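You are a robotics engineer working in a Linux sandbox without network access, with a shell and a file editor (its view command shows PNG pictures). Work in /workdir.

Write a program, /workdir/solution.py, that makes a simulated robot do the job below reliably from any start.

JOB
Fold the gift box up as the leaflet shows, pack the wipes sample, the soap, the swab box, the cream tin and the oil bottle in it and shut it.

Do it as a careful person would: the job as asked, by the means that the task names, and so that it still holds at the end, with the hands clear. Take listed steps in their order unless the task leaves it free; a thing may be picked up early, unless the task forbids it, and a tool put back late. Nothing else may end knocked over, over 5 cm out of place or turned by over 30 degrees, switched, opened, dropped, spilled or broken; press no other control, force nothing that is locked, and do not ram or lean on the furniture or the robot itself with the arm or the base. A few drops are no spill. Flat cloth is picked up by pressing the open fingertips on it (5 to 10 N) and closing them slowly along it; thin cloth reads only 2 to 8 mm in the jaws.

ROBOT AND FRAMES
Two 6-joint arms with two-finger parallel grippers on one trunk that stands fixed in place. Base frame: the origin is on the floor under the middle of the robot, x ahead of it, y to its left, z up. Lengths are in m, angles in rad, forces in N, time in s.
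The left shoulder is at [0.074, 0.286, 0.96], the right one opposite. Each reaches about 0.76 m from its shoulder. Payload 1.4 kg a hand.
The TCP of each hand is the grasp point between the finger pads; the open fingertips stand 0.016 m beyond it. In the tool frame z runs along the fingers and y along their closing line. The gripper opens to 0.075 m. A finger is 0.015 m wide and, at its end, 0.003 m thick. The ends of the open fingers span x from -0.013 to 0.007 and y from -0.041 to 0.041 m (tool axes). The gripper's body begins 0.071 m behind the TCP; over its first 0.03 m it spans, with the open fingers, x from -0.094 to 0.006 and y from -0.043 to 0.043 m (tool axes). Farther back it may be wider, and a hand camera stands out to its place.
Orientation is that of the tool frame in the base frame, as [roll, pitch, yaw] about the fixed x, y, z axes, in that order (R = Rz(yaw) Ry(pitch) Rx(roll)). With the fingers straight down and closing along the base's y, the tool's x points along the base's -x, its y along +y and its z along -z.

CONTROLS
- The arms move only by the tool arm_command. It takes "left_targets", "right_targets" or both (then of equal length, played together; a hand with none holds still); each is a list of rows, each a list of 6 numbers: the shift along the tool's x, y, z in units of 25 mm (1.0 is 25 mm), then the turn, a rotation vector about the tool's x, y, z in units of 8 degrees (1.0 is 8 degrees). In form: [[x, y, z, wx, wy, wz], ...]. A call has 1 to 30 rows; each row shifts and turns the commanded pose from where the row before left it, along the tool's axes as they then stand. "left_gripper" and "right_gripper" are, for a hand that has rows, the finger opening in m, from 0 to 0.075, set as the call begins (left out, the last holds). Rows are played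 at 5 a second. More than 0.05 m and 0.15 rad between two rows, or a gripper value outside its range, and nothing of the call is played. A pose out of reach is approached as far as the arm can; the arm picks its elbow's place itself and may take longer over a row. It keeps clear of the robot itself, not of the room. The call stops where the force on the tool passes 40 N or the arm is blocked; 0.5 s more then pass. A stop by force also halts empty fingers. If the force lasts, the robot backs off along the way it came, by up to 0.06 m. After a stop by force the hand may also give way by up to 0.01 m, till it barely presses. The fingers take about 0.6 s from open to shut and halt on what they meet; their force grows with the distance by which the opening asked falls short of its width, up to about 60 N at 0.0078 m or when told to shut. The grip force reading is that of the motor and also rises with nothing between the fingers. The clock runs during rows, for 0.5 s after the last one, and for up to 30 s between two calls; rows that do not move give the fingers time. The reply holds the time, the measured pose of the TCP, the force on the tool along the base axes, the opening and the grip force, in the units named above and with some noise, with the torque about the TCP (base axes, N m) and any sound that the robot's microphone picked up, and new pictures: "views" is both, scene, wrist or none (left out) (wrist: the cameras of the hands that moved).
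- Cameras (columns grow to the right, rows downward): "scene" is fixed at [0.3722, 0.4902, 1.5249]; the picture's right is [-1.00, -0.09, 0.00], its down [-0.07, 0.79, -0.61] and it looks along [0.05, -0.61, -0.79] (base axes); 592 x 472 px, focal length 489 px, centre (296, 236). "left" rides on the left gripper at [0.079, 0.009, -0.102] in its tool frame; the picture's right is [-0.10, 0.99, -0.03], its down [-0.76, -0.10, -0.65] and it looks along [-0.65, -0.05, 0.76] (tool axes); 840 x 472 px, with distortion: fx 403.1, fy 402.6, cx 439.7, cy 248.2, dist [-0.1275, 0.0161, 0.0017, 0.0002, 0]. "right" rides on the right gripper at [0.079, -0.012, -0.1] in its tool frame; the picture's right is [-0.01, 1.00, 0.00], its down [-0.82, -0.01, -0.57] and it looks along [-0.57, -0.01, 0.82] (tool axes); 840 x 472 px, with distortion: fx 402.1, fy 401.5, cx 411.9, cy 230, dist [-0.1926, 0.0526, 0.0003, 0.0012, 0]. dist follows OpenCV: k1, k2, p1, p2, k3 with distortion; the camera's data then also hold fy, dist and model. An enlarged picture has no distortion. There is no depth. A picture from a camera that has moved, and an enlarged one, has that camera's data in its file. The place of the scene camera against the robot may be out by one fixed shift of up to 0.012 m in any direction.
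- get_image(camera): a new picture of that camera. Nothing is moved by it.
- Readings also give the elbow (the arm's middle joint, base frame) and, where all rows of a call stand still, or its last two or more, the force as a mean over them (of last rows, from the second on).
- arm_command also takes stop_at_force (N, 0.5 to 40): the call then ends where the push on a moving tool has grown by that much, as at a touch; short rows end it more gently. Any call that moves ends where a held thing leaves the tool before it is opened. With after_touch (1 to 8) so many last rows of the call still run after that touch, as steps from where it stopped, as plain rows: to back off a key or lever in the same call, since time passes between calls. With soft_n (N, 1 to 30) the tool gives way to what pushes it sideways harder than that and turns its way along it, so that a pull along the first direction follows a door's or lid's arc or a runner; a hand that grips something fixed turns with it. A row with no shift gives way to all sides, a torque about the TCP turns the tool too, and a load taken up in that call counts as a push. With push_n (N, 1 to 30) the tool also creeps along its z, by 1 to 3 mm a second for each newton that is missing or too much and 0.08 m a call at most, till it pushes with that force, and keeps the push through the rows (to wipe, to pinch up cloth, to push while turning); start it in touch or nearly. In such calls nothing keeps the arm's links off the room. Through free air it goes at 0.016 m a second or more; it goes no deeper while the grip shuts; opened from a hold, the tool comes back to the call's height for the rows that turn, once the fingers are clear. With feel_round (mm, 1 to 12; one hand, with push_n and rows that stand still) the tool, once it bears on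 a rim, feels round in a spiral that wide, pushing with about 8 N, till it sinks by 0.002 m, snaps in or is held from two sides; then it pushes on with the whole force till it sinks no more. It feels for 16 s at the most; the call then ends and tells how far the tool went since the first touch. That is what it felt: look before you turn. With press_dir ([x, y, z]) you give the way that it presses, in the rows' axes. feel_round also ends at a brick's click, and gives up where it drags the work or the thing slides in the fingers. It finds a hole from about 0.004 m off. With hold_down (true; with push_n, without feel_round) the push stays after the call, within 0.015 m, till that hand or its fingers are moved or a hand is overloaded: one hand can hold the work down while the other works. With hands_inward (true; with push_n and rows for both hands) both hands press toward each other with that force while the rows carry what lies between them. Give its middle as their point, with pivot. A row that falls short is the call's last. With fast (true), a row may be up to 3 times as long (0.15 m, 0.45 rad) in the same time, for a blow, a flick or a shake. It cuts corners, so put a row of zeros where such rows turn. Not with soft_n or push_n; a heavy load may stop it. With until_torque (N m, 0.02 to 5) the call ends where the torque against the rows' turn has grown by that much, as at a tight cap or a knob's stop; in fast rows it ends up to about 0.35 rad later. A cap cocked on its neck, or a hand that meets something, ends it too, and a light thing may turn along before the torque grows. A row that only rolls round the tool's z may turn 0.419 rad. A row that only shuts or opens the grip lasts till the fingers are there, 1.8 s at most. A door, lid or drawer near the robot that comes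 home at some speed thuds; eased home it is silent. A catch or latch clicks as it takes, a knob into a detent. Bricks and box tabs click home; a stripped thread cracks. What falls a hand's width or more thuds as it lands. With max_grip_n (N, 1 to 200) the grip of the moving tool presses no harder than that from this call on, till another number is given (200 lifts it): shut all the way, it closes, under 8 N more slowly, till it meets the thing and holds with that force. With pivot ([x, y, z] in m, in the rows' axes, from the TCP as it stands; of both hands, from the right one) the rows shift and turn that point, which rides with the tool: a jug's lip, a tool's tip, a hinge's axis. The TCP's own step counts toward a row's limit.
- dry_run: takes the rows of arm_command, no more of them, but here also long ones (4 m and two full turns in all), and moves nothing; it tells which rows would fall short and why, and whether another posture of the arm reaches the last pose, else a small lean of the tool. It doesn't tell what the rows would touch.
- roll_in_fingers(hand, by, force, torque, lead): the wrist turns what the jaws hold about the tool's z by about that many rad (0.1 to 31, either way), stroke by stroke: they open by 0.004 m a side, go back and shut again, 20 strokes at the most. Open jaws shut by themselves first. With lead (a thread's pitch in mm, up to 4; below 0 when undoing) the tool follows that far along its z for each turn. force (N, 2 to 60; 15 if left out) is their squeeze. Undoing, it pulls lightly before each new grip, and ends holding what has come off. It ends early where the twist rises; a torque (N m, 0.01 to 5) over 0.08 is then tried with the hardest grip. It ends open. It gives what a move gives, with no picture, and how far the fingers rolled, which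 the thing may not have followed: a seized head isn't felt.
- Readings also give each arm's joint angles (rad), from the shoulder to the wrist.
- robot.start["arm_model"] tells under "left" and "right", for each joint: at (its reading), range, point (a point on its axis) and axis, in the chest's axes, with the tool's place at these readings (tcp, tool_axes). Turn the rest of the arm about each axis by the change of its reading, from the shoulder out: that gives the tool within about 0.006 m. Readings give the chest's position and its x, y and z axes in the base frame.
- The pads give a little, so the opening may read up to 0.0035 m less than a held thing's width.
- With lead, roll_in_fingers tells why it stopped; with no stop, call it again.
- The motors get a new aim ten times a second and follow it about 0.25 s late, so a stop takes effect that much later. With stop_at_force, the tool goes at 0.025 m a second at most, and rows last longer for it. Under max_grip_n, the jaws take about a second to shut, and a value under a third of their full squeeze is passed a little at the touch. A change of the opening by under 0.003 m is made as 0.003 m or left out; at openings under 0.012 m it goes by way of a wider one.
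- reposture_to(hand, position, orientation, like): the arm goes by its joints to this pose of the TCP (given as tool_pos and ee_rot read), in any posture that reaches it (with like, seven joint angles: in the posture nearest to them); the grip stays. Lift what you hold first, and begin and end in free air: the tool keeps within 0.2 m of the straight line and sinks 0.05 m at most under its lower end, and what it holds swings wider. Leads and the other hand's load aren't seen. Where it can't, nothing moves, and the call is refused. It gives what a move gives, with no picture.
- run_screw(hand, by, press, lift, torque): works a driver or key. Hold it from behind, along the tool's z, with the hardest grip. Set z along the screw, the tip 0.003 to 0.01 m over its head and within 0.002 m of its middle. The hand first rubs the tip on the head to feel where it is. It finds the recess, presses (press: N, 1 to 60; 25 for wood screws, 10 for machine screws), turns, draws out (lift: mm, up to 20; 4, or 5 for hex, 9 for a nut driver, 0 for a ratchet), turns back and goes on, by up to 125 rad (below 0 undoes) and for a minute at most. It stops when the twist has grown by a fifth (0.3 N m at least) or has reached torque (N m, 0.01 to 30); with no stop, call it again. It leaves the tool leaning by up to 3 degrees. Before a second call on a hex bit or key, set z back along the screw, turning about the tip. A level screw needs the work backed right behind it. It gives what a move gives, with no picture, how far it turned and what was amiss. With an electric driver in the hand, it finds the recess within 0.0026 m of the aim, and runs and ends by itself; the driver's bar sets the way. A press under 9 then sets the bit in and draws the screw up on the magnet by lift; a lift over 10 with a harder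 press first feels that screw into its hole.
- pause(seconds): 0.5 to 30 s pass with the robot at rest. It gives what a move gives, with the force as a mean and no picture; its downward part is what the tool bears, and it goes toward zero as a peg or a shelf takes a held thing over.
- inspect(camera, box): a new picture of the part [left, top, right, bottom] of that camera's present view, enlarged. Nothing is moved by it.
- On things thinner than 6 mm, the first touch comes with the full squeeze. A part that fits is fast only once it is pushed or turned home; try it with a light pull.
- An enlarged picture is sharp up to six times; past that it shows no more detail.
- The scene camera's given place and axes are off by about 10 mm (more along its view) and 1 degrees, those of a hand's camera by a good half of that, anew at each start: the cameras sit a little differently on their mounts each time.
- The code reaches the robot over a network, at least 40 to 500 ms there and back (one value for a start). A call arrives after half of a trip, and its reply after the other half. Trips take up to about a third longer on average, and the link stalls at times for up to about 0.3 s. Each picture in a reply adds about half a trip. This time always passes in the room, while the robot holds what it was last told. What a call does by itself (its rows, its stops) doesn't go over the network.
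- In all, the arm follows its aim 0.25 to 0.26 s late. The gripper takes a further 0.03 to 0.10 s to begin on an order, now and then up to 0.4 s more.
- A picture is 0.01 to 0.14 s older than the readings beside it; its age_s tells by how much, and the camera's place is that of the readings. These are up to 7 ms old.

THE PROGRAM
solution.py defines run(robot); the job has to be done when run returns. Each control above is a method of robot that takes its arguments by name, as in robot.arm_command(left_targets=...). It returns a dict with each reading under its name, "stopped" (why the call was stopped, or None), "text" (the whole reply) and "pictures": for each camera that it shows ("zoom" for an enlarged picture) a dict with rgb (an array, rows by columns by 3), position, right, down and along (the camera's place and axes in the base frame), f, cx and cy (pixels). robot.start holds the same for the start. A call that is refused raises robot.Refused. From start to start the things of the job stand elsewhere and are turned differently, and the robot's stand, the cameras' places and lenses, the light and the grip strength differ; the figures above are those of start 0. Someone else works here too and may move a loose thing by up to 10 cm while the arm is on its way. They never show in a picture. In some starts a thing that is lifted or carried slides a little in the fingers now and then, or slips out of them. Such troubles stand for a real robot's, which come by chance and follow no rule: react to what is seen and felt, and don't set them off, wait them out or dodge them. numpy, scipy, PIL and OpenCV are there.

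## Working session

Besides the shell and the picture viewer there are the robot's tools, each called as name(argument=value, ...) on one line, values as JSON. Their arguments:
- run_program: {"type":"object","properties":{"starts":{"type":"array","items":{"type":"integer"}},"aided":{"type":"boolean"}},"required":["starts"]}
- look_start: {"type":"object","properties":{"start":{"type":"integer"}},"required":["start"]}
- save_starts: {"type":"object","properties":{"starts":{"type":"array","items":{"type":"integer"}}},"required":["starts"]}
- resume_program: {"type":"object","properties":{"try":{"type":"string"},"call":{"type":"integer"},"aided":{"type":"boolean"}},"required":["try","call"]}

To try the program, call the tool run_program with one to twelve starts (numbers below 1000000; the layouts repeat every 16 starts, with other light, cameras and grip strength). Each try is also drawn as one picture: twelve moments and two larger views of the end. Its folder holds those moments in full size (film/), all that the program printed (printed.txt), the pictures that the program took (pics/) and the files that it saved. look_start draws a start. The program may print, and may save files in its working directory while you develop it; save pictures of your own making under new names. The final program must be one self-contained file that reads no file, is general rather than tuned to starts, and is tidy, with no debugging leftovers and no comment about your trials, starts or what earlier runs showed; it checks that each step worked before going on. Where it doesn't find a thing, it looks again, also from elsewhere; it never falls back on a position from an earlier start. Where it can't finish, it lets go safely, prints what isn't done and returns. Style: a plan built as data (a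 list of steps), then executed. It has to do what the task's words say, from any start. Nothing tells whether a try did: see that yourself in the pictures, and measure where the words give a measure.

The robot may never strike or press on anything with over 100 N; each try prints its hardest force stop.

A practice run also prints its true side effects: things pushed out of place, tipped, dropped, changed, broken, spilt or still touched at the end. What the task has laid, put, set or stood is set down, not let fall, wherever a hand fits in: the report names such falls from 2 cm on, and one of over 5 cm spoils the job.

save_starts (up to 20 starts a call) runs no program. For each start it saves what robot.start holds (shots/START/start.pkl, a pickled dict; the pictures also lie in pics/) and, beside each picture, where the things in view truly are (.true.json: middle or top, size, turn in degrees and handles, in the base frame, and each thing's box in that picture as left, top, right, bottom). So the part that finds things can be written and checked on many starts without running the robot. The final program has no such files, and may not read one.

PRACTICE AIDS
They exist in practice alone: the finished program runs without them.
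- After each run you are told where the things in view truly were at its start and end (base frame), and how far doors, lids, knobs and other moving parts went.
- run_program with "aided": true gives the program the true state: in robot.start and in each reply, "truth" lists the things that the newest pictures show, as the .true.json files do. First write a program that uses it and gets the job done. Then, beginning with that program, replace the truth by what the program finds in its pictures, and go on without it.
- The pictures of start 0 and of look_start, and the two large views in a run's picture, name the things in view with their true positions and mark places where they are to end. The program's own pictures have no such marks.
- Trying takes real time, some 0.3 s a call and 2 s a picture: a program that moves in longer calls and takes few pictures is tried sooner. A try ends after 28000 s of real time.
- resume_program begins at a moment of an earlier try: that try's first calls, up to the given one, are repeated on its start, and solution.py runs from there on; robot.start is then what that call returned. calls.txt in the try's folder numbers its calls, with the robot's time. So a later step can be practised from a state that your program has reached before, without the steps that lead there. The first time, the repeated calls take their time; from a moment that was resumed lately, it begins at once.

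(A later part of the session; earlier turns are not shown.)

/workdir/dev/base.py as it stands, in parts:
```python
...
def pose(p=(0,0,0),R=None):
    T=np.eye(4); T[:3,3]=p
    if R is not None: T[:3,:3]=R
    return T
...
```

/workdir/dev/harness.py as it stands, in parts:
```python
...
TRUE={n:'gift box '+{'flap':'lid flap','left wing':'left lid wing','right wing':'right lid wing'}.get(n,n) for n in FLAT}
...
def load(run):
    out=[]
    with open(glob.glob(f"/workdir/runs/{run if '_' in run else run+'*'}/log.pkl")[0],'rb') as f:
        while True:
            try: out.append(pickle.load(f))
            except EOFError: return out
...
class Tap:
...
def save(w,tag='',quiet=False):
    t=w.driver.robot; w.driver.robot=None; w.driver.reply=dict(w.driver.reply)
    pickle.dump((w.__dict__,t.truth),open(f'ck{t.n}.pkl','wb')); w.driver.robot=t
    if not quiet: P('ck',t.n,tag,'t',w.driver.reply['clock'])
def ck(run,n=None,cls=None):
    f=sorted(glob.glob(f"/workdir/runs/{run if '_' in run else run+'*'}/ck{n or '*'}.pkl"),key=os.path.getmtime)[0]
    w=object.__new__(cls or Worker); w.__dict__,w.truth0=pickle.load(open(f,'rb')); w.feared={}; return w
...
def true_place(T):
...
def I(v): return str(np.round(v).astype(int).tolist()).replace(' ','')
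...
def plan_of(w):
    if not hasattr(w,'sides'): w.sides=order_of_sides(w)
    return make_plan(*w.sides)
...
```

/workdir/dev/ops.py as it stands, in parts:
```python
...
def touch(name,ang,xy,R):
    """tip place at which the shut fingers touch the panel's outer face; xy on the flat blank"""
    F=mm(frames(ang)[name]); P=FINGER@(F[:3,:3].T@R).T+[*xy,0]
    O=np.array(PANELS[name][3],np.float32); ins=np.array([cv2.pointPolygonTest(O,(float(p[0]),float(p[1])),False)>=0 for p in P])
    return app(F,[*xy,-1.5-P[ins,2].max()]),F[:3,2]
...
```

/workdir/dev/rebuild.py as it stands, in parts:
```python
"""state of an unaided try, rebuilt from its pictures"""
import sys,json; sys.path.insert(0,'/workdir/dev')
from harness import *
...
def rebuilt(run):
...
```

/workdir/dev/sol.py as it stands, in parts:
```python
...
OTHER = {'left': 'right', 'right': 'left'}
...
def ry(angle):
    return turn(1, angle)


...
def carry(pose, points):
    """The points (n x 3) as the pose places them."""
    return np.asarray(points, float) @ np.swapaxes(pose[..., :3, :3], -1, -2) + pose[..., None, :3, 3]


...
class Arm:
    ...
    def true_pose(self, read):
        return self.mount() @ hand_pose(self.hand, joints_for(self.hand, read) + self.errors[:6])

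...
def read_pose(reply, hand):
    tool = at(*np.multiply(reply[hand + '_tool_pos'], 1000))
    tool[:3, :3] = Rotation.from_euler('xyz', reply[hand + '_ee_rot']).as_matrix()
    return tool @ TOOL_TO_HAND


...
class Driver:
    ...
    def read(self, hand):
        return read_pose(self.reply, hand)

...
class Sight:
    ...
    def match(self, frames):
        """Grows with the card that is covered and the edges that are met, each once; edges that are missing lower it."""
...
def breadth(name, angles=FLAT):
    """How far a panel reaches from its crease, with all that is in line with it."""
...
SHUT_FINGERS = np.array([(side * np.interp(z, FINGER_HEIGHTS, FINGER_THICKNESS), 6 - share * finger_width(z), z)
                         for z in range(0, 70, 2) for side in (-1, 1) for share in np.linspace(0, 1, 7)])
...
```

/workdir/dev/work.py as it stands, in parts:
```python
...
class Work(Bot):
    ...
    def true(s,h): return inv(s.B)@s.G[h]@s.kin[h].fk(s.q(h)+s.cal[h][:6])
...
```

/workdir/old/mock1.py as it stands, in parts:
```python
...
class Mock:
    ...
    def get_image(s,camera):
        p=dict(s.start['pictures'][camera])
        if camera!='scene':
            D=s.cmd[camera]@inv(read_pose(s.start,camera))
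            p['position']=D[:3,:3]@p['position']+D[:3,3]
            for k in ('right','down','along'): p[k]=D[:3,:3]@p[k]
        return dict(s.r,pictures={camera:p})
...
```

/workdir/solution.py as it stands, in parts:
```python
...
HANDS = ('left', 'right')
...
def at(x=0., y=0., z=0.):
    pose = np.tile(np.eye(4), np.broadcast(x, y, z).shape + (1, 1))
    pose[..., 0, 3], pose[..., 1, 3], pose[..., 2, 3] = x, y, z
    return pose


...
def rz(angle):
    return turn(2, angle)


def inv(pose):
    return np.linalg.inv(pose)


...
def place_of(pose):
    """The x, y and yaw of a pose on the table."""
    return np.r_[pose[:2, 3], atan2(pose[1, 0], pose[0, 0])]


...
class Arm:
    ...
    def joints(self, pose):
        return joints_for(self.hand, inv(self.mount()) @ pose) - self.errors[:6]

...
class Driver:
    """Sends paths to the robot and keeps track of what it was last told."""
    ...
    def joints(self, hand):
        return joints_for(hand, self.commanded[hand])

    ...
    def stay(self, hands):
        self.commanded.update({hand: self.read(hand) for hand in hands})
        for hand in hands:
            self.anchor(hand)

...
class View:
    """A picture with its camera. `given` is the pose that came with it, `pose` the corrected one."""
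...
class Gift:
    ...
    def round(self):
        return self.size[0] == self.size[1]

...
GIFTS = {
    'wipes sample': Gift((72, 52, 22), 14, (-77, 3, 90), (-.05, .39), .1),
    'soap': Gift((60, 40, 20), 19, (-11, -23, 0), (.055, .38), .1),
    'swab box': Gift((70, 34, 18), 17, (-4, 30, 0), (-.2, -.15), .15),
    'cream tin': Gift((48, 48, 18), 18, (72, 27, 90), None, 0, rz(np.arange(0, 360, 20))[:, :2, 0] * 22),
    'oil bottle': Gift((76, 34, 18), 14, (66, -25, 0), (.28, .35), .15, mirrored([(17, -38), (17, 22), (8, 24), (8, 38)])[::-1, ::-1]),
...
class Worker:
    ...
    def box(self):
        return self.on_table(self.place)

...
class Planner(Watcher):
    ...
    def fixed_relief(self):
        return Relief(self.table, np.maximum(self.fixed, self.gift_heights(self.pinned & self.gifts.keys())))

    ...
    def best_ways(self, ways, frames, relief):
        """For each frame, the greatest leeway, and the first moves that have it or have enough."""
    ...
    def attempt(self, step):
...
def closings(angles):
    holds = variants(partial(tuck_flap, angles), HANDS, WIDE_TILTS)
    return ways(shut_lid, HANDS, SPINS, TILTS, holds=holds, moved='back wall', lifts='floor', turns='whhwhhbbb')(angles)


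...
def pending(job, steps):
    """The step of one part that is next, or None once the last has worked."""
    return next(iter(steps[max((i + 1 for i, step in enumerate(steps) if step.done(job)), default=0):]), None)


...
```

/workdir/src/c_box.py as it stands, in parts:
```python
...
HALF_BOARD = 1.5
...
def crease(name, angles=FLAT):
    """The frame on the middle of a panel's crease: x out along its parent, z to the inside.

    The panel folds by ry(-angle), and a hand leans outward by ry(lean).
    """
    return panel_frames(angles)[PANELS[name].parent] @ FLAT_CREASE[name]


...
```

```bash
cd /workdir && cat > dev/again.py <<'E'
import sys; sys.path.insert(0,'/workdir/dev')
from rebuild import *
def taken_up(robot,run,n,cls=Dev):
    w=rebuilt(run); w.__class__=cls; t=Tap(robot,n); t.start=t.pause(seconds=.5); w.driver=Driver(t); w.driver.stay(HANDS); w.views=w.sightings=[]; w._last={}
    w.scene0=View(pickle.load(open(f"/workdir/shots/{run.split('start')[1]}/start.pkl",'rb'))['pictures']['scene'])
    b=next(x for f in glob.glob(f"/workdir/shots/{run.split('start')[1]}/pics/*.true.json") for x in (lambda j:j if isinstance(j,list) else j['things'])(json.load(open(f))) if x['name']=='gift box')
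    w.fix=at(*w.place[:2])@rz(w.place[2])@inv(at(b['centre'][0]*1000,b['centre'][1]*1000)@rz(w.place[2]))
    return w
def packed(w):
    w.gifts={n:place_of(w.box@at(*g.slot[:2])@rz(g.slot[2])) for n,g in GIFTS.items()}; w.driver.clicks=2
def run(robot):
    w=taken_up(robot,'115_start168',947); w.place,w.angles=pickle.load(open('/tmp/s168.pkl','rb')); packed(w); w.sides=HANDS
    w.driver.robot.get_image(camera='scene'); save(w)
    steps=[s for s in plan_of(w) if s.part=='lid']
    for _ in range(2):
        step=pending(w,steps)
        if step: w.attempt(step)
E
head -c 400 shots/168/pics/000_scene.true.json; cat > /tmp/t.py <<'E'
import sys; sys.path.insert(0,'/workdir/dev')
from again import *
os.chdir('/tmp')
class Fake(Stub):
    def pause(s,**k): return s.start
    def reposture_to(s,**k): return s.start
w=taken_up(Fake(pickle.load(open('/workdir/shots/168/start.pkl','rb'))),'115_start168',947); w.place,w.angles=pickle.load(open('/tmp/s168.pkl','rb')); packed(w)
print(w.fix)
(m,),(moves,)=w.best_ways(closings(w.angles),w.box[None],w.fixed_relief()); print(m)
for mv in moves:
    for p in (mv,mv.together):
        if p: k=p.keys[-1]; print(p.hand,I(k.pose[:3,3]),I(k.pose[:3,2]*100),I(w.arms[p.hand].joints(w.box@k.pose)),np.round(k.force,1))
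E
python /tmp/t.py; cp dev/again.py solution.py
```

```text
{"time_s": 0.0, "things": [{"name": "gift box", "centre": [0.485, 0.191, 0.745], "size": [0.243, 0.128, 0.003], "yaw": 108.0, "tilt": 0, "foot_top_z": [0.744, 0.747], "box": [227, 124, 320, 202]}, {"name": "wipes sample", "centre": [0.638, -0.014, 0.755], "size": [0.072, 0.052, 0.022], "yaw": 174.0, "tilt": 0, "foot_top_z": [0.744, 0.766], "box": [346, 183, 382, 205]}, {"name": "gift box inside", [[ 1.   0.   0.  10. ]
 [ 0.   1.   0.  -0.9]
 [ 0.   0.   1.   0. ]
 [ 0.   0.   0.   1. ]]
0.012760279945808861
left [0,257,81] [-26,68,68] [7,69,-49,85,-45,31] [0. 0. 0.]
right [29,-99,100] [38,-66,64] [7,30,32,26,51,97] [0. 0. 0.]
right [0,-49,52] [38,-66,64] [17,39,35,4,49,112] [  0.   0. -13.]
left [0,37,56] [-26,59,76] [-21,41,7,29,-38,-6] [-0.  -1.5 -2.7]
right [29,-99,100] [38,-66,64] [7,30,32,26,51,97] [0. 0. 0.]
right [0,-64,101] [21,-37,91] [23,21,27,35,24,113] [0. 0. 0.]
left [0,37,56] [-26,59,76] [-21,41,7,29,-38,-6] [-0.  -5.7 -2.4]
right [0,-49,77] [21,-37,91] [25,26,26,30,24,115] [ 0.   6.3 -0.4]
left [0,33,41] [-26,44,86] [-26,40,8,28,-26,-8] [-0.  -5.1 -4.8]
right [0,-54,41] [21,-37,91] [24,31,29,22,24,114] [ 0.   5.7 -0.6]
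left [0,33,39] [-26,42,87] [-26,40,8,28,-25,-8] [-0.  -0.7 -6. ]
right [0,-114,111] [21,-37,91] [17,14,35,37,25,107] [0. 0. 0.]
left [0,35,38] [-26,25,93] [-31,39,7,30,-13,-9] [ -0.   -0.  -13.6]
left [0,36,120] [-26,20,94] [-32,31,-2,46,-10,-10] [0. 0. 0.]
```

resume_program(try="115_start168", call=947, aided=true)

```text
start 168: the program ran to its end; ended at 2538 s after 36 calls; force stops 0; side effects: none; picture: runs/117_start168/film.png
truly, at the start (base frame, m): gift box middle [0.485, 0.191, 0.745], turned 108.0 degrees; wipes sample middle [0.638, -0.014, 0.755], turned 174.0 degrees; gift box inside top [0.484, 0.19, 0.747], turned 108.0 degrees; soap middle [0.504, -0.229, 0.754], turned 45.0 degrees; swab box middle [0.553, -0.115, 0.753], turned 104.0 degrees; cream tin middle [0.461, -0.123, 0.753], turned -162.0 degrees; oil bottle middle [0.354, -0.14, 0.753], turned 111.0 degrees; gift box lid middle [0.325, 0.139, 0.745], turned to 0.1 degrees (shut 90.0, open 0.0); gift box left lid wing middle [0.363, 0.011, 0.745], turned to 0.0 degrees (shut 90.0, open 0.0); gift box lid flap middle [0.252, 0.116, 0.745], turned to -0.0 degrees (shut 90.0, open 0.0); gift box back wall middle [0.403, 0.164, 0.745], turned to -0.0 degrees (shut 90.0, open 0.0); gift box left back ear middle [0.447, 0.027, 0.745], turned to 0.0 degrees (shut 90.0, open 0.0); gift box right lid wing middle [0.282, 0.266, 0.745], turned to 0.0 degrees (shut 90.0, open 0.0); gift box left side middle [0.529, 0.053, 0.745], turned to -0.0 degrees (shut 90.0, open 0.0); gift box right back ear middle [0.359, 0.301, 0.745], turned to 0.0 degrees (shut 90.0, open 0.0); gift box right side middle [0.441, 0.328, 0.745], turned to -0.0 degrees (shut 90.0, open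 0.0)
truly, at the end (base frame, m): gift box middle [0.38, 0.008, 0.745], turned -24.0 degrees; gift box inside top [0.381, 0.009, 0.747], turned -24.0 degrees; gift box back wall middle [0.407, 0.067, 0.768], turned to 87.5 degrees (shut 90.0, open 0.0); gift box left front ear middle [0.27, -0.01, 0.768], turned to 89.6 degrees (shut 90.0, open 0.0); gift box wall top middle [0.355, -0.048, 0.79], turned to 86.2 degrees (shut 90.0, open 0.0); gift box left lid wing middle [0.277, 0.06, 0.77], turned to 95.2 degrees (shut 90.0, open 0.0); gift box left side middle [0.269, 0.058, 0.768], turned to 89.8 degrees (shut 90.0, open 0.0); gift box lid middle [0.383, 0.014, 0.787], turned to 95.7 degrees (shut 90.0, open 0.0); gift box inner wall middle [0.356, -0.044, 0.769], turned to 92.9 degrees (shut 90.0, open 0.0); gift box front wall middle [0.353, -0.051, 0.768], turned to 89.4 degrees (shut 90.0, open 0.0); gift box lid flap middle [0.358, -0.04, 0.765], turned to 83.8 degrees (shut 90.0, open 0.0); gift box left back ear middle [0.317, 0.103, 0.768], turned to 89.6 degrees (shut 90.0, open 0.0); gift box right lid wing middle [0.487, -0.035, 0.77], turned to 95.9 degrees (shut 90.0, open 0.0); gift box right side middle [0.491, -0.042, 0.768], turned to 89.9 degrees (shut 90.0, open 0.0); tub nozzle middle [0.541, 0.492, 0.757], turned -32.0 degrees; gift box leaflet middle [0.897, 0.068, 0.876], turned -92.0 degrees
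truly, parts that move: gift box lid turns from 90 (shut) to 0 (open) degrees: 0.1 at the start, -0.6 to 95.7 on the way, 95.7 at the end; gift box left lid wing turns from 90 (shut) to 0 (open) degrees: 0 at the start, 0 to 160.9 on the way, 95.2 at the end; gift box lid flap turns from 90 (shut) to 0 (open) degrees: -0 at the start, -0 to 108.9 on the way, 83.8 at the end; gift box back wall turns from 90 (shut) to 0 (open) degrees: -0 at the start, -0.6 to 90.6 on the way, 87.5 at the end; gift box left back ear turns from 90 (shut) to 0 (open) degrees: 0 at the start, -0.6 to 156.5 on the way, 89.6 at the end; gift box right lid wing turns from 90 (shut) to 0 (open) degrees: 0 at the start, 0 to 161.3 on the way, 95.9 at the end; gift box left side turns from 90 (shut) to 0 (open) degrees: -0 at the start, -0 to 131.8 on the way, 89.8 at the end; gift box right back ear turns from 90 (shut) to 0 (open) degrees: 0 at the start, -1.1 to 154.1 on the way, 89.4 at the end
```

```bash
cd /workdir; cat runs/117_start168/out.txt | cut -c1-150; grep -B18 -m1 "lid shut" runs/094_start120/out.txt | cut -c1-150; dev/cl 107 108 | head -20
```

```text
ck 951  t 2443.4
  way left [0,257,81] z [-3,7,7] y [-10,-2,-2] q [7,69,-49,85,-45,31]
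  hover [-0.6  0.4  0. ]
  957 2 r d[1,-3,-3] 1deg F[-1,6,-18] o0.0 g43
  959 3 l d[-4,1,1] 1deg F[0,-2,-4] o74.9 g1 bw=91 lid=59 rbe=90
  960 4 r d[-2,0,-3] 1deg F[0,0,1] o0.0 g42 fw=89
  961 5 r d[2,0,4] 0deg F[1,2,-1] o0.0 g42
  966 6 l d[-3,1,-3] 3deg F[2,-5,-2] o75.0 g1 bw=85 lid=74 flap=95 lbe=89 [381,13,745,-24,0]
  966 6 r d[1,3,-1] 2deg F[-1,5,-2] o0.0 g43
  971 7 l d[-1,1,1] 3deg F[2,-7,-6] o74.7 g0 bw=87 lid=86 flap=91
  971 7 r d[0,1,10] 4deg F[-1,7,-8] o0.0 g42
  972 8 l d[0,-3,-7] 3deg F[1,-1,-4] o74.9 g0 lid=94 flap=86 [380,8,745,-24,0]
  972 8 r d[-5,-12,-13] 0deg F[0,-1,1] o0.0 g42
  976 9 l d[0,-2,-4] 3deg F[0,-1,-16] o75.0 g1 bw=88 lid=96 flap=84
  977 10 l d[13,-5,1] 0deg F[1,0,1] o74.7 g0
  look 983 2 0.94  err [1,0,0] flap=5 lbe=4
S 951-983 lid shut [391,7,-24] bw=87 lid=96 flap=88
  979 4 l d[-1,0,-5] 1deg F[0,0,0] o30.3 g0
  look 985 2 0.84  err [-3,1,0] 
  way left [0,259,77] z [-3,7,7] y [-10,-2,-2] q [25,43,0,62,-45,32]
  hover [-0.3 -0.2 -0.1]
  991 2 r d[1,-4,-3] 1deg F[0,2,-14] o0.0 g44
  993 3 l d[-2,2,0] 0deg F[1,-4,-4] o75.0 g0 bw=91 lid=60 lbe=93
  994 4 r d[-3,0,-4] 1deg F[0,-1,1] o0.0 g44
  995 5 r d[0,1,4] 1deg F[-1,1,0] o0.0 g44
  996 6 l d[-5,-7,0] 1deg F[0,-7,-3] o75.0 g0 bw=84 lid=70 flap=97 lbe=89 rbe=89 [360,73,749,-9,0]
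  996 6 r d[-1,-2,9] 1deg F[-1,9,-4] o0.0 g45
  1001 7 r d[1,0,3] 1deg F[-1,10,-5] o0.0 g44 lid=72 flap=107 [362,76,749,-8,0]
  1002 8 l d[-4,1,1] 1deg F[2,-9,-9] o74.7 g0 bw=86 lid=85 flap=104 [363,82,749,-7,0]
  1002 8 r d[2,3,11] 1deg F[-1,11,-8] o0.0 g45
  1003 9 l d[-5,2,-7] 1deg F[0,0,-3] o75.0 g0 lid=93 flap=86 lw=95
  1003 9 r d[-2,9,-13] 1deg F[0,-1,1] o0.0 g44
  1007 10 l d[-6,2,-5] 1deg F[0,-1,-15] o75.0 g0 bw=88 lid=95 flap=84
  1008 11 l d[-1,-2,-2] 1deg F[1,1,1] o75.0 g0
  look 1014 2 0.95  err [-1,1,0] lid=-5 flap=-11 rbe=4
S 970-1014 lid shut [370,82,-7] bw=91 lid=90 flap=73 rs=93
# 104_start144 822 0 0 0 1
6 l d[2,-1,0] F[-2,-5,-4] bw=84 lid=70 flap=105
6 r d[0,2,-1] F[1,4,-1]
7 l d[2,-2,5] F[-1,-5,-6] bw=88 lid=80 flap=111
7 r d[1,0,9] F[1,6,-8]
8 l d[2,1,-9] F[0,0,-3] lid=95 flap=85
8 r d[-1,-9,-9] F[1,0,0]
S 822-870 lid shut [435,-16,42] bw=87 lid=97 flap=51 rs=93
# 104_start144 822 1 0 0 3
6 l d[4,-5,2] F[0,0,-2] lid=53 [422,-17,746,30,0]
6 r d[-10,31,0] F[0,1,0]
7 l d[4,-6,-1] F[1,0,-3] lid=78
7 r d[-9,30,6] F[0,0,-1]
8 l d[5,-1,-4] F[0,0,-7] bw=88 lid=84 flap=50
8 r d[0,1,0] F[1,-1,2]
S 822-865 lid shut [423,-23,30] bw=56 lid=48 flap=49 FAILED
6 l d[0,-2,2] F[0,-3,-2] bw=83 flap=110 [422,-20,746,30,0]
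6 r d[-1,3,0] F[0,3,-1]
7 l d[1,-3,3] F[0,-4,-6] bw=86 lid=81 flap=121
7 r d[-1,3,7] F[2,3,-5]
```

```bash
cd /workdir && cat > dev/shutgeo.py <<'E'
"""shutgeo.py RUN...: flap tip and fingers in the true box frame during closings"""
import sys,re; sys.path.insert(0,'/workdir/dev')
from harness import *
def geo(run,every=True):
    L=open(f'/workdir/runs/{run}/out.txt').read().split('\n'); w=ck(run,None,Dev); T=dict(w.truth0); spans=[]
    for i,l in enumerate(L):
        if l.startswith('S') and 'lid shut' in l:
            j=max(k for k in range(i) if L[k].startswith('  way')); st={int(m[1]):(int(m[2]),m[3]) for m in (re.match(r' +(\d+) (\d+) ([lr]) ',x) for x in L[j:i][::-1]) if m}
            if len(st)>5: spans.append((st,l))
    for e in load(run):
        for t in e['r'].get('truth') or []: T[t['name']]=dict(t,_n=e['n'])
        for st,l in spans:
            ns=sorted(st)
            if ns[1]<=e['n']<=ns[-2] and (e['n'] in st or every and e['n']<ns[-3]):
                A={a:T[v]['now'] for a,v in TRUE.items()}; B=at(z=w.table)@w.fix@true_place(T); hf=dict(l='left',r='right')[st[ns[0]][1]]; hl=OTHER[hf]
                Hf,Hl=(inv(B)@w.arms[h].true_pose(read_pose(e['r'],h)) for h in (hf,hl))
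                face=crease('flap',A)@ry(-A['flap']); tip=carry(face,[[breadth('flap',A),0,-HALF_BOARD]])[0]
                c=carry(inv(face)@Hf,SHUT_FINGERS); t0=carry(inv(face)@Hf,[[0,0,0]])[0]; cc=c[(c[:,0]>0)&(c[:,0]<breadth('flap',A))]; touch=cc[cc[:,2].argmax()] if len(cc) else np.zeros(3)+99
                tips=carry(Hl,[[-38.5,0,0],[38.5,0,0]]); tips=tips[np.argsort(tips[:,1])]; q=carry(inv(crease('lid',A)@ry(-A['lid'])),tips[:1])[0]; qb=carry(inv(crease('back wall',A)@ry(-A['back wall'])),tips[1:])[0]
                yield f"{e['n']} {st.get(e['n'],' ')[0]} bw{A['back wall']:.0f} lid{A['lid']:.0f} flap{A['flap']:.0f} tip{I(tip[1:])} | {hf[0]}{I(Hf[1:3,3])} r{t0[0]:.0f} touch r{touch[0]:.0f} pen{touch[2]+1.5:.1f} | lidfinger r{q[0]:.0f} pen{q[2]+1.5:.1f} back r{qb[0]:.0f} pen{qb[2]+1.5:.1f}"+(' '+l if e['n']==ns[-2] else '')
if __name__=='__main__':
    for run in sys.argv[1:]: print(run,*geo(run),sep='\n')
E
python dev/shutgeo.py 117_start168 107_start144; sed -n 1,100p src/c_box.py
```

```text
# ---------------------------------------------------------------- the box
# The box's frame lies on the table under the middle of its floor, with x to the box's right and y
# toward the lid. A panel's outline is given as it lies in the flat blank.

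HALF_BOARD = 1.5


@dataclass
class Panel:
    parent: str
    hinge: tuple
    heading: float
    outline: np.ndarray


def mirrored(half):
    return np.array(half + [(-x, y) for x, y in reversed(half)], float)


def make_panels():
    panels = {
        'floor': Panel(None, (0, 0), 0, mirrored([(121.5, -64), (121.5, 64)])),
        'front wall': Panel('floor', (0, -64), -90, mirrored([(123, -109.1), (123, -64)])),
        'wall top': Panel('front wall', (0, -109.1), -90, mirrored([(118.5, -115.9), (118.8, -109.1)])),
        'inner wall': Panel('wall top', (0, -115.9), -90, mirrored([(115.9, -157.6), (118.5, -115.9)])),
        'back wall': Panel('floor', (0, 64), 90, mirrored([(121.6, 64), (121.6, 109.2)])),
        'lid': Panel('back wall', (0, 109.2), 90, mirrored([(117.8, 109.2), (117.8, 227.2)])),
        'flap': Panel('lid', (0, 227.2), 90, mirrored([(112.4, 227.2), (100.7, 263.2)])),
    }
    for side, sign in (('left', -1), ('right', 1)):
        for name, parent, (x, y), heading, outline in (
                ('side', 'floor', (121.5, 0), 90 - 90 * sign,
                 [(121.5, -60.7), (166.6, -60.7), (166.6, 60.7), (121.5, 60.7)]),
                ('front ear', side + ' side', (144.8, -60.7), -90,
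                 [(124.9, -60.7), (124.9, -118.3), (154.7, -118.3), (164.7, -98.3), (164.7, -60.7)]),
                ('back ear', side + ' side', (144.8, 60.7), 90,
                 [(124.9, 60.7), (164.8, 60.7), (164.8, 92.4), (155.2, 112.3), (124.9, 112.3)]),
                ('wing', 'lid', (117, 181), 90 - 90 * sign,
                 [(117.8, 114.9), (124.9, 116.5), (132.1, 121.4), (142.7, 133.7), (154.1, 156), (154.1, 205.8),
                  (117.8, 220.2)])):
            panels[f'{side} {name}'] = Panel(parent, (sign * x, y), heading, (np.array(outline) * [sign, 1])[::sign])
    return panels


PANELS = make_panels()
FLAT = {name: 0. for name in PANELS if name != 'floor'}
BLANK = mirrored([
    (49.5, -157.6), (51.4, -160.4), (82.8, -160.4), (84.4, -157.6), (115.9, -157.6), (118.5, -118.3), (154.7, -118.3),
    (164.7, -98.3), (164.7, -60.7), (166.6, -60.7), (166.6, 60.7), (164.8, 60.7), (164.8, 92.4), (155.2, 112.3),
    (118, 112.3), (117.8, 114.9), (124.9, 116.5), (132.1, 121.4), (142.7, 133.7), (154.1, 156), (154.1, 205.8),
    (117.8, 220.2), (117.8, 227.2), (112.4, 227.2), (100.7, 263.2)])
FLAT_CREASE = {name: at(*panel.hinge) @ rz(panel.heading) for name, panel in PANELS.items()}
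FROM_CREASE = {name: inv(pose) for name, pose in FLAT_CREASE.items()}


def panel_frames(angles):
    """For each panel, the pose that takes its flat outline to the middle of the folded board."""
    frames = {'floor': at(z=HALF_BOARD)}
    for name in FLAT:
        frames[name] = frames[PANELS[name].parent] @ FLAT_CREASE[name] @ ry(-angles[name]) @ FROM_CREASE[name]
    return frames


def crease(name, angles=FLAT):
    """The frame on the middle of a panel's crease: x out along its parent, z to the inside.

    The panel folds by ry(-angle), and a hand leans outward by ry(lean).
    """
    return panel_frames(angles)[PANELS[name].parent] @ FLAT_CREASE[name]


def along_edges(outline, spacing, margin):
    """Points on an outline, and its outward normals there."""
    points, normals = [], []
    for start, end in zip(outline, np.roll(outline, -1, 0)):
        length = norm(end - start)
        if length > 2.5 * margin:
            dx, dy = (end - start) / length
            for run in np.linspace(margin, length - margin, int(length / spacing) + 2):
                points.append([start[0] + dx * run, start[1] + dy * run, 0])
                normals.append([dy, -dx, 0])
    return np.array(points), np.array(normals)


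def bounds(outline):
    """For each edge of a convex outline, the row that gives with (x, y, 1) how far a point lies outside it."""
    edges = np.roll(outline, -1, 0) - outline
    normals = np.c_[edges[:, 1], -edges[:, 0]] / norm(edges)[:, None]
    return np.c_[normals, -(outline * normals).sum(1)]


def spread_over(outline, spacing):
    grid = np.array(list(product(range(-170, 170, spacing), range(-160, 270, spacing), [0])))
    return np.r_[along_edges(outline, spacing, .1)[0], grid[((grid + [0, 0, 1]) @ bounds(outline).T < -4).all(1)]]


PANEL_CORNERS = np.array([[(*panel.outline[min(i, len(panel.outline) - 1)], 0) for i in range(7)] for panel in PANELS.values()])
PANEL_POINTS = {name: spread_over(panel.outline, 14) for name, panel in PANELS.items()}

Traceback (most recent call last):
  File "/workdir/dev/shutgeo.py", line 22, in <module>
    for run in sys.argv[1:]: print(run,*geo(run),sep='\n')
                             ~~~~~^^^^^^^^^^^^^^^^^^^^^^^^
  File "/workdir/dev/shutgeo.py", line 15, in geo
    A={a:T[v]['now'] for a,v in TRUE.items()}; B=at(z=w.table)@w.fix@true_place(T); hf=dict(l='left',r='right')[st[ns[0]][1]]; hl=OTHER[hf]
         ~^^^
KeyError: 'gift box left front ear'
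```

```bash
cd /workdir && sed -i "s/A={a:T\[v\]\['now'\] for a,v in TRUE.items()}/A={a:T[v]['now'] if v in T else 89 for a,v in TRUE.items()}/" dev/shutgeo.py && python dev/shutgeo.py 117_start168 107_start144 109_start144 110_start144| cut -c1-150
```

```text
117_start168
959 3 bw91 lid59 flap62 tip[-70,89] | r[-51,49] r41 touch r35 pen41.8 | lidfinger r65 pen-0.8 back r32 pen-3.8
960 4 bw91 lid59 flap62 tip[-70,88] | r[-98,97] r55 touch r99 pen100.5 | lidfinger r65 pen-1.1 back r32 pen-3.6
961 5 bw91 lid60 flap62 tip[-70,88] | r[-64,105] r21 touch r15 pen-10.2 | lidfinger r65 pen-1.2 back r32 pen-3.6
962   bw84 lid72 flap94 tip[-53,62] | r[-47,85] r13 touch r8 pen2.3 | lidfinger r70 pen-1.8 back r30 pen1.7
963   bw84 lid72 flap94 tip[-53,60] | r[-48,82] r14 touch r9 pen2.3 | lidfinger r70 pen-1.9 back r29 pen1.6
964   bw84 lid73 flap95 tip[-53,59] | r[-49,81] r14 touch r9 pen1.9 | lidfinger r71 pen-1.5 back r29 pen2.5
965   bw84 lid73 flap95 tip[-53,58] | r[-50,79] r15 touch r10 pen1.7 | lidfinger r71 pen-1.6 back r29 pen2.7
966 6 bw85 lid74 flap95 tip[-53,56] | r[-51,76] r16 touch r12 pen1.6 | lidfinger r71 pen-1.6 back r29 pen3.0
967   bw86 lid86 flap92 tip[-55,27] | r[-56,51] r12 touch r8 pen1.9 | lidfinger r72 pen-1.9 back r23 pen2.2
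968   bw86 lid86 flap92 tip[-55,27] | r[-56,51] r12 touch r8 pen1.9 | lidfinger r72 pen-1.7 back r23 pen2.3
969   bw86 lid86 flap92 tip[-56,27] | r[-57,51] r12 touch r8 pen1.7 | lidfinger r72 pen-1.7 back r23 pen2.4
970   bw86 lid86 flap91 tip[-56,26] | r[-57,51] r11 touch r8 pen1.7 | lidfinger r72 pen-1.8 back r23 pen2.7
971 7 bw87 lid86 flap91 tip[-56,26] | r[-57,51] r11 touch r7 pen1.7 | lidfinger r72 pen-1.9 back r23 pen2.7
972 8 bw87 lid94 flap86 tip[-55,9] | r[-125,98] r-50 touch r99 pen100.5 | lidfinger r70 pen-1.6 back r15 pen-0.0
976 9 bw88 lid96 flap84 tip[-55,4] | r[-125,98] r-54 touch r99 pen100.5 | lidfinger r69 pen0.3 back r22 pen-4.4 S 951-983 lid shut [391,7,-24] bw=87 l
107_start144
846 3 bw91 lid59 flap63 tip[-69,89] | r[-50,48] r42 touch r35 pen43.3 | lidfinger r68 pen-1.4 back r34 pen-1.7
847 4 bw91 lid59 flap63 tip[-69,88] | r[-96,96] r54 touch r99 pen100.5 | lidfinger r68 pen-1.8 back r34 pen-1.7
848 5 bw91 lid59 flap63 tip[-69,88] | r[-64,105] r22 touch r15 pen-10.3 | lidfinger r68 pen-1.8 back r34 pen-1.7
849   bw84 lid70 flap107 tip[-45,63] | r[-44,78] r21 touch r18 pen3.6 | lidfinger r70 pen-2.6 back r32 pen0.4
850   bw84 lid70 flap107 tip[-44,63] | r[-45,78] r21 touch r18 pen2.5 | lidfinger r70 pen-1.9 back r32 pen0.9
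851   bw84 lid70 flap106 tip[-45,63] | r[-46,77] r22 touch r19 pen2.6 | lidfinger r70 pen-2.1 back r32 pen0.8
852   bw84 lid70 flap106 tip[-45,63] | r[-45,76] r23 touch r19 pen3.0 | lidfinger r70 pen-2.4 back r32 pen0.3
853 6 bw84 lid70 flap105 tip[-46,63] | r[-46,76] r23 touch r19 pen2.9 | lidfinger r69 pen-2.2 back r31 pen0.2
854   bw88 lid80 flap111 tip[-45,36] | r[-52,51] r21 touch r19 pen2.1 | lidfinger r69 pen-1.4 back r27 pen-0.5
855   bw88 lid80 flap111 tip[-45,36] | r[-52,50] r21 touch r19 pen1.9 | lidfinger r69 pen-1.4 back r27 pen-0.5
856   bw88 lid80 flap111 tip[-45,36] | r[-52,50] r21 touch r19 pen2.0 | lidfinger r69 pen-1.4 back r27 pen-0.5
857   bw88 lid80 flap111 tip[-45,36] | r[-52,50] r21 touch r19 pen1.9 | lidfinger r69 pen-1.3 back r27 pen-0.5
858 7 bw88 lid80 flap111 tip[-45,36] | r[-52,50] r21 touch r19 pen1.8 | lidfinger r69 pen-1.3 back r27 pen-0.5
859 8 bw87 lid95 flap85 tip[-55,7] | r[-120,102] r-56 touch r99 pen100.5 | lidfinger r65 pen-0.8 back r12 pen-4.8
863 9 bw88 lid96 flap84 tip[-55,4] | r[-120,102] r-59 touch r99 pen100.5 | lidfinger r63 pen1.3 back r22 pen-11.2 S 822-870 lid shut [435,-16,42] bw=8
109_start144
845 3 bw91 lid55 flap63 tip[-66,96] | r[-46,45] r43 touch r99 pen100.5 | lidfinger r64 pen1.1 back r33 pen-5.6
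846 4 bw91 lid55 flap63 tip[-67,96] | r[-92,97] r58 touch r99 pen100.5 | lidfinger r64 pen1.0 back r33 pen-5.6
847 5 bw91 lid55 flap63 tip[-67,96] | r[-59,105] r26 touch r19 pen-3.0 | lidfinger r64 pen1.0 back r33 pen-5.6
848   bw84 lid69 flap103 tip[-47,65] | r[-44,79] r22 touch r18 pen4.3 | lidfinger r68 pen0.4 back r30 pen-0.6
849   bw84 lid69 flap103 tip[-47,65] | r[-44,78] r23 touch r19 pen4.2 | lidfinger r68 pen0.4 back r30 pen-0.6
850   bw84 lid69 flap102 tip[-47,65] | r[-45,78] r23 touch r19 pen4.1 | lidfinger r68 pen-0.0 back r30 pen-0.6
851   bw84 lid69 flap101 tip[-48,66] | r[-46,77] r25 touch r21 pen3.7 | lidfinger r69 pen0.3 back r30 pen-0.2
852 6 bw84 lid69 flap101 tip[-48,66] | r[-46,77] r25 touch r21 pen3.6 | lidfinger r69 pen0.3 back r31 pen-0.3
853   bw86 lid80 flap106 tip[-47,39] | r[-52,48] r27 touch r25 pen1.5 | lidfinger r70 pen1.4 back r27 pen-0.3
854   bw86 lid80 flap106 tip[-47,39] | r[-52,48] r27 touch r25 pen1.2 | lidfinger r70 pen1.5 back r26 pen-0.3
855   bw86 lid81 flap106 tip[-47,38] | r[-53,47] r26 touch r23 pen1.0 | lidfinger r70 pen1.8 back r25 pen0.2
856   bw86 lid81 flap106 tip[-47,37] | r[-53,47] r25 touch r22 pen1.0 | lidfinger r70 pen1.8 back r25 pen0.1
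857 7 bw86 lid82 flap106 tip[-47,36] | r[-53,47] r24 touch r21 pen0.6 | lidfinger r70 pen1.9 back r24 pen0.5
858 8 bw87 lid96 flap84 tip[-55,4] | r[-124,103] r-59 touch r99 pen100.5 | lidfinger r66 pen2.1 back r7 pen-3.2
862 9 bw88 lid96 flap84 tip[-55,4] | r[-125,103] r-59 touch r99 pen100.5 | lidfinger r65 pen4.6 back r18 pen-9.3 S 822-869 lid shut [430,-11,42] bw=87
110_start144
856 3 bw91 lid63 flap59 tip[-73,81] | r[-61,51] r42 touch r35 pen30.3 | lidfinger r64 pen-3.6 back r32 pen-5.2
857 4 bw91 lid62 flap58 tip[-73,83] | r[-100,97] r52 touch r99 pen100.5 | lidfinger r63 pen-4.5 back r32 pen-6.1
858 5 bw91 lid62 flap58 tip[-73,83] | r[-68,106] r19 touch r13 pen-16.0 | lidfinger r63 pen-4.5 back r32 pen-6.0
859   bw84 lid73 flap94 tip[-54,58] | r[-48,81] r12 touch r8 pen2.4 | lidfinger r70 pen-5.2 back r31 pen1.1
860   bw84 lid73 flap94 tip[-53,57] | r[-48,80] r13 touch r9 pen2.6 | lidfinger r70 pen-5.3 back r31 pen1.0
861   bw85 lid74 flap96 tip[-53,56] | r[-48,77] r15 touch r11 pen3.4 | lidfinger r69 pen-6.1 back r31 pen-0.1
862   bw85 lid74 flap97 tip[-52,56] | r[-48,76] r16 touch r12 pen3.5 | lidfinger r69 pen-6.1 back r31 pen-0.1
863 6 bw85 lid74 flap100 tip[-50,56] | r[-48,75] r17 touch r13 pen3.4 | lidfinger r69 pen-6.0 back r31 pen-0.1
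864   bw86 lid83 flap106 tip[-47,33] | r[-53,53] r15 touch r13 pen2.8 | lidfinger r70 pen-4.4 back r28 pen0.1
865   bw86 lid84 flap106 tip[-47,31] | r[-53,53] r14 touch r12 pen2.7 | lidfinger r70 pen-4.1 back r27 pen0.5
866   bw86 lid85 flap105 tip[-47,29] | r[-54,53] r12 touch r10 pen2.3 | lidfinger r70 pen-4.0 back r26 pen0.7
867   bw86 lid85 flap100 tip[-50,27] | r[-55,53] r10 touch r8 pen2.3 | lidfinger r70 pen-4.1 back r25 pen0.9
868 7 bw86 lid86 flap98 tip[-52,27] | r[-55,53] r10 touch r8 pen2.2 | lidfinger r70 pen-4.1 back r25 pen0.8
869 8 bw88 lid95 flap84 tip[-56,4] | r[-115,102] r-59 touch r99 pen100.5 | lidfinger r66 pen-3.4 back r12 pen-2.2
873 9 bw91 lid93 flap86 tip[-56,4] | r[-116,102] r-61 touch r99 pen100.5 | lidfinger r65 pen-1.5 back r23 pen-7.0 S 848-880 lid shut [439,-17,40] bw=8
```

```bash
cd /workdir && sed -n 1,75p src/f_ops.py; grep -n "def leaning" -A6 src/*.py; grep -n "slot\|Gift(" src/eg_gifts.py | head -12; sed -n '/^def grasp_of/,/^def take/p' src/f_ops.py;  sed -n '/^def drag_gift/,/^def /p' src/f_ops.py
```

```text
# ---------------------------------------------------------------- knacks
# A knack is a list of moves in the box's frame. `spin` (0 or 180) tells which way round the hand is.

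@dataclass
class Key:
    """A pose of the hand and the load that it exerts; the force acts at `point`, else between the fingertips."""
    pose: np.ndarray
    force: tuple = (0, 0, 0)
    moment: tuple = (0, 0, 0)
    point: tuple = None

    def placed(self, frame):
        lever = np.zeros(3) if self.point is None else self.point - self.pose[:3, 3]
        return Key(frame @ self.pose, frame[:3, :3] @ self.force, frame[:3, :3] @ (self.moment + np.cross(lever, self.force)))


@dataclass
class Move:
    """Keys for one call, left out where `unless` says so. Afterward the opening lies within `holds` and `check` is met.

    The move may `arrive` from afar, end `exactly` in free air, hold `loosely`, end early where the card `snaps` over,
    or end in a grip that `locates` the box.
    """
    hand: str
    frame: np.ndarray
    keys: list
    opening: float = None
    squeeze: float = 200
    stride: float = 20
    swing: float = 5.7
    wait: float = 0
    holds: tuple = None
    loosely: bool = False
    exactly: bool = False
    snaps: bool = False
    locates: bool = False
    arrive: bool = False
    unless: callable = None
    check: callable = None
    together: 'Move' = None

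    def __post_init__(self):
        self.keys, self.frame = [key.placed(self.frame) for key in self.keys], at()


def down(force):
    return 0, 0, -force


def inward(moment):
    """The moment that folds a panel, in the frame of its crease."""
    return 0, -moment, 0


def ramp(value, full):
    return float(np.clip(value / full, 0, 1))


def arrive(hand, frame, pose, opening):
    return Move(hand, frame, [Key(pose)], opening, arrive=True)


def reach_in(hand, pose, opening, start=52, exactly=False):
    """Moves that bring the hand to a pose along its fingers, slowly at the end."""
    keys = [Key(at(z=z)) for z in (38, 28, 20, 13, 7, 3, 0) + (0, 0, 0) * exactly]
    return [arrive(hand, pose, at(z=start), opening), Move(hand, pose, keys, exactly=exactly)]


def along_crease(name, x, y):
    """Where along a panel's crease this point of the flat blank lies."""
    return carry(FROM_CREASE[name], [[x, y, 0]])[0, 1]


def breadth(name, angles=FLAT):
    """How far a panel reaches from its crease, with all that is in line with it."""
src/e_room.py:146:def leaning_board(cells):
src/e_room.py-147-    """The heights over these cells of a board that leans back from their longest straight front edge."""
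src/e_room.py-148-    depths = MAP_XY[cells] @ rz(np.arange(-45, 46, 3))[:, :2, 0].T
src/e_room.py-149-    depths -= np.percentile(depths, 1, 0)
src/e_room.py-150-    return np.clip(45 + 2.5 * depths[:, (depths < 15).sum(0).argmax()], 45, TALLEST)
src/e_room.py-151-
src/e_room.py-152-
--
src/f_ops.py:173:def leaning(heading, lean, spin):
src/f_ops.py-174-    """The hand's turn when it leans toward this heading."""
src/f_ops.py-175-    return rz(heading) @ ry(lean) @ rz(spin)
src/f_ops.py-176-
src/f_ops.py-177-
src/f_ops.py-178-def hold_down(hand, spot, stance, press=16):
src/f_ops.py-179-    """Presses on a spot of the box with shut fingers; the last move ends this."""
5:    """`slot` is its x, y and yaw in the box, `brim` the height of its outline, `tint` its colour or None for white."""
8:    slot: tuple
41:    'wipes sample': Gift((72, 52, 22), 14, (-77, 3, 90), (-.05, .39), .1),
42:    'soap': Gift((60, 40, 20), 19, (-11, -23, 0), (.055, .38), .1),
43:    'swab box': Gift((70, 34, 18), 17, (-4, 30, 0), (-.2, -.15), .15),
44:    'cream tin': Gift((48, 48, 18), 18, (72, 27, 90), None, 0, rz(np.arange(0, 360, 20))[:, :2, 0] * 22),
45:    'oil bottle': Gift((76, 34, 18), 14, (66, -25, 0), (.28, .35), .15, mirrored([(17, -38), (17, 22), (8, 24), (8, 38)])[::-1, ::-1]),
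def grasp_of(gift, spin, tilt, step):
    """The hand's pose at a gift; one open fingertip stands `step` higher than the other."""
    lean = np.degrees(np.arcsin(step / (gift.size[1] + 22)))
    return at(z=5 + abs(tilt) / 9 + abs(step) / 4) @ rz(90 + spin) @ ry(lean) @ rx(-tilt)


def drag_gift(gift, shift, hand, stance):
    """Presses the shut fingers on a gift and drags it by this shift; the frame has the table's axes."""
    top = np.array([*shift / norm(shift) * -3, gift.size[2] + 2])
    start, end = (hold_down(hand, top + [*shift * share, 0], stance, 5) for share in (0, 1))
    return [*start[:2], Move(hand, at(*shift), [Key(at(*top) @ stance, (*shift / norm(shift) * 2, -5))], stride=10), end[2]]


def take(gift, hand, spin, tilt, step):
def drag_gift(gift, shift, hand, stance):
    """Presses the shut fingers on a gift and drags it by this shift; the frame has the table's axes."""
    top = np.array([*shift / norm(shift) * -3, gift.size[2] + 2])
    start, end = (hold_down(hand, top + [*shift * share, 0], stance, 5) for share in (0, 1))
    return [*start[:2], Move(hand, at(*shift), [Key(at(*top) @ stance, (*shift / norm(shift) * 2, -5))], stride=10), end[2]]


def take(gift, hand, spin, tilt, step):
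```

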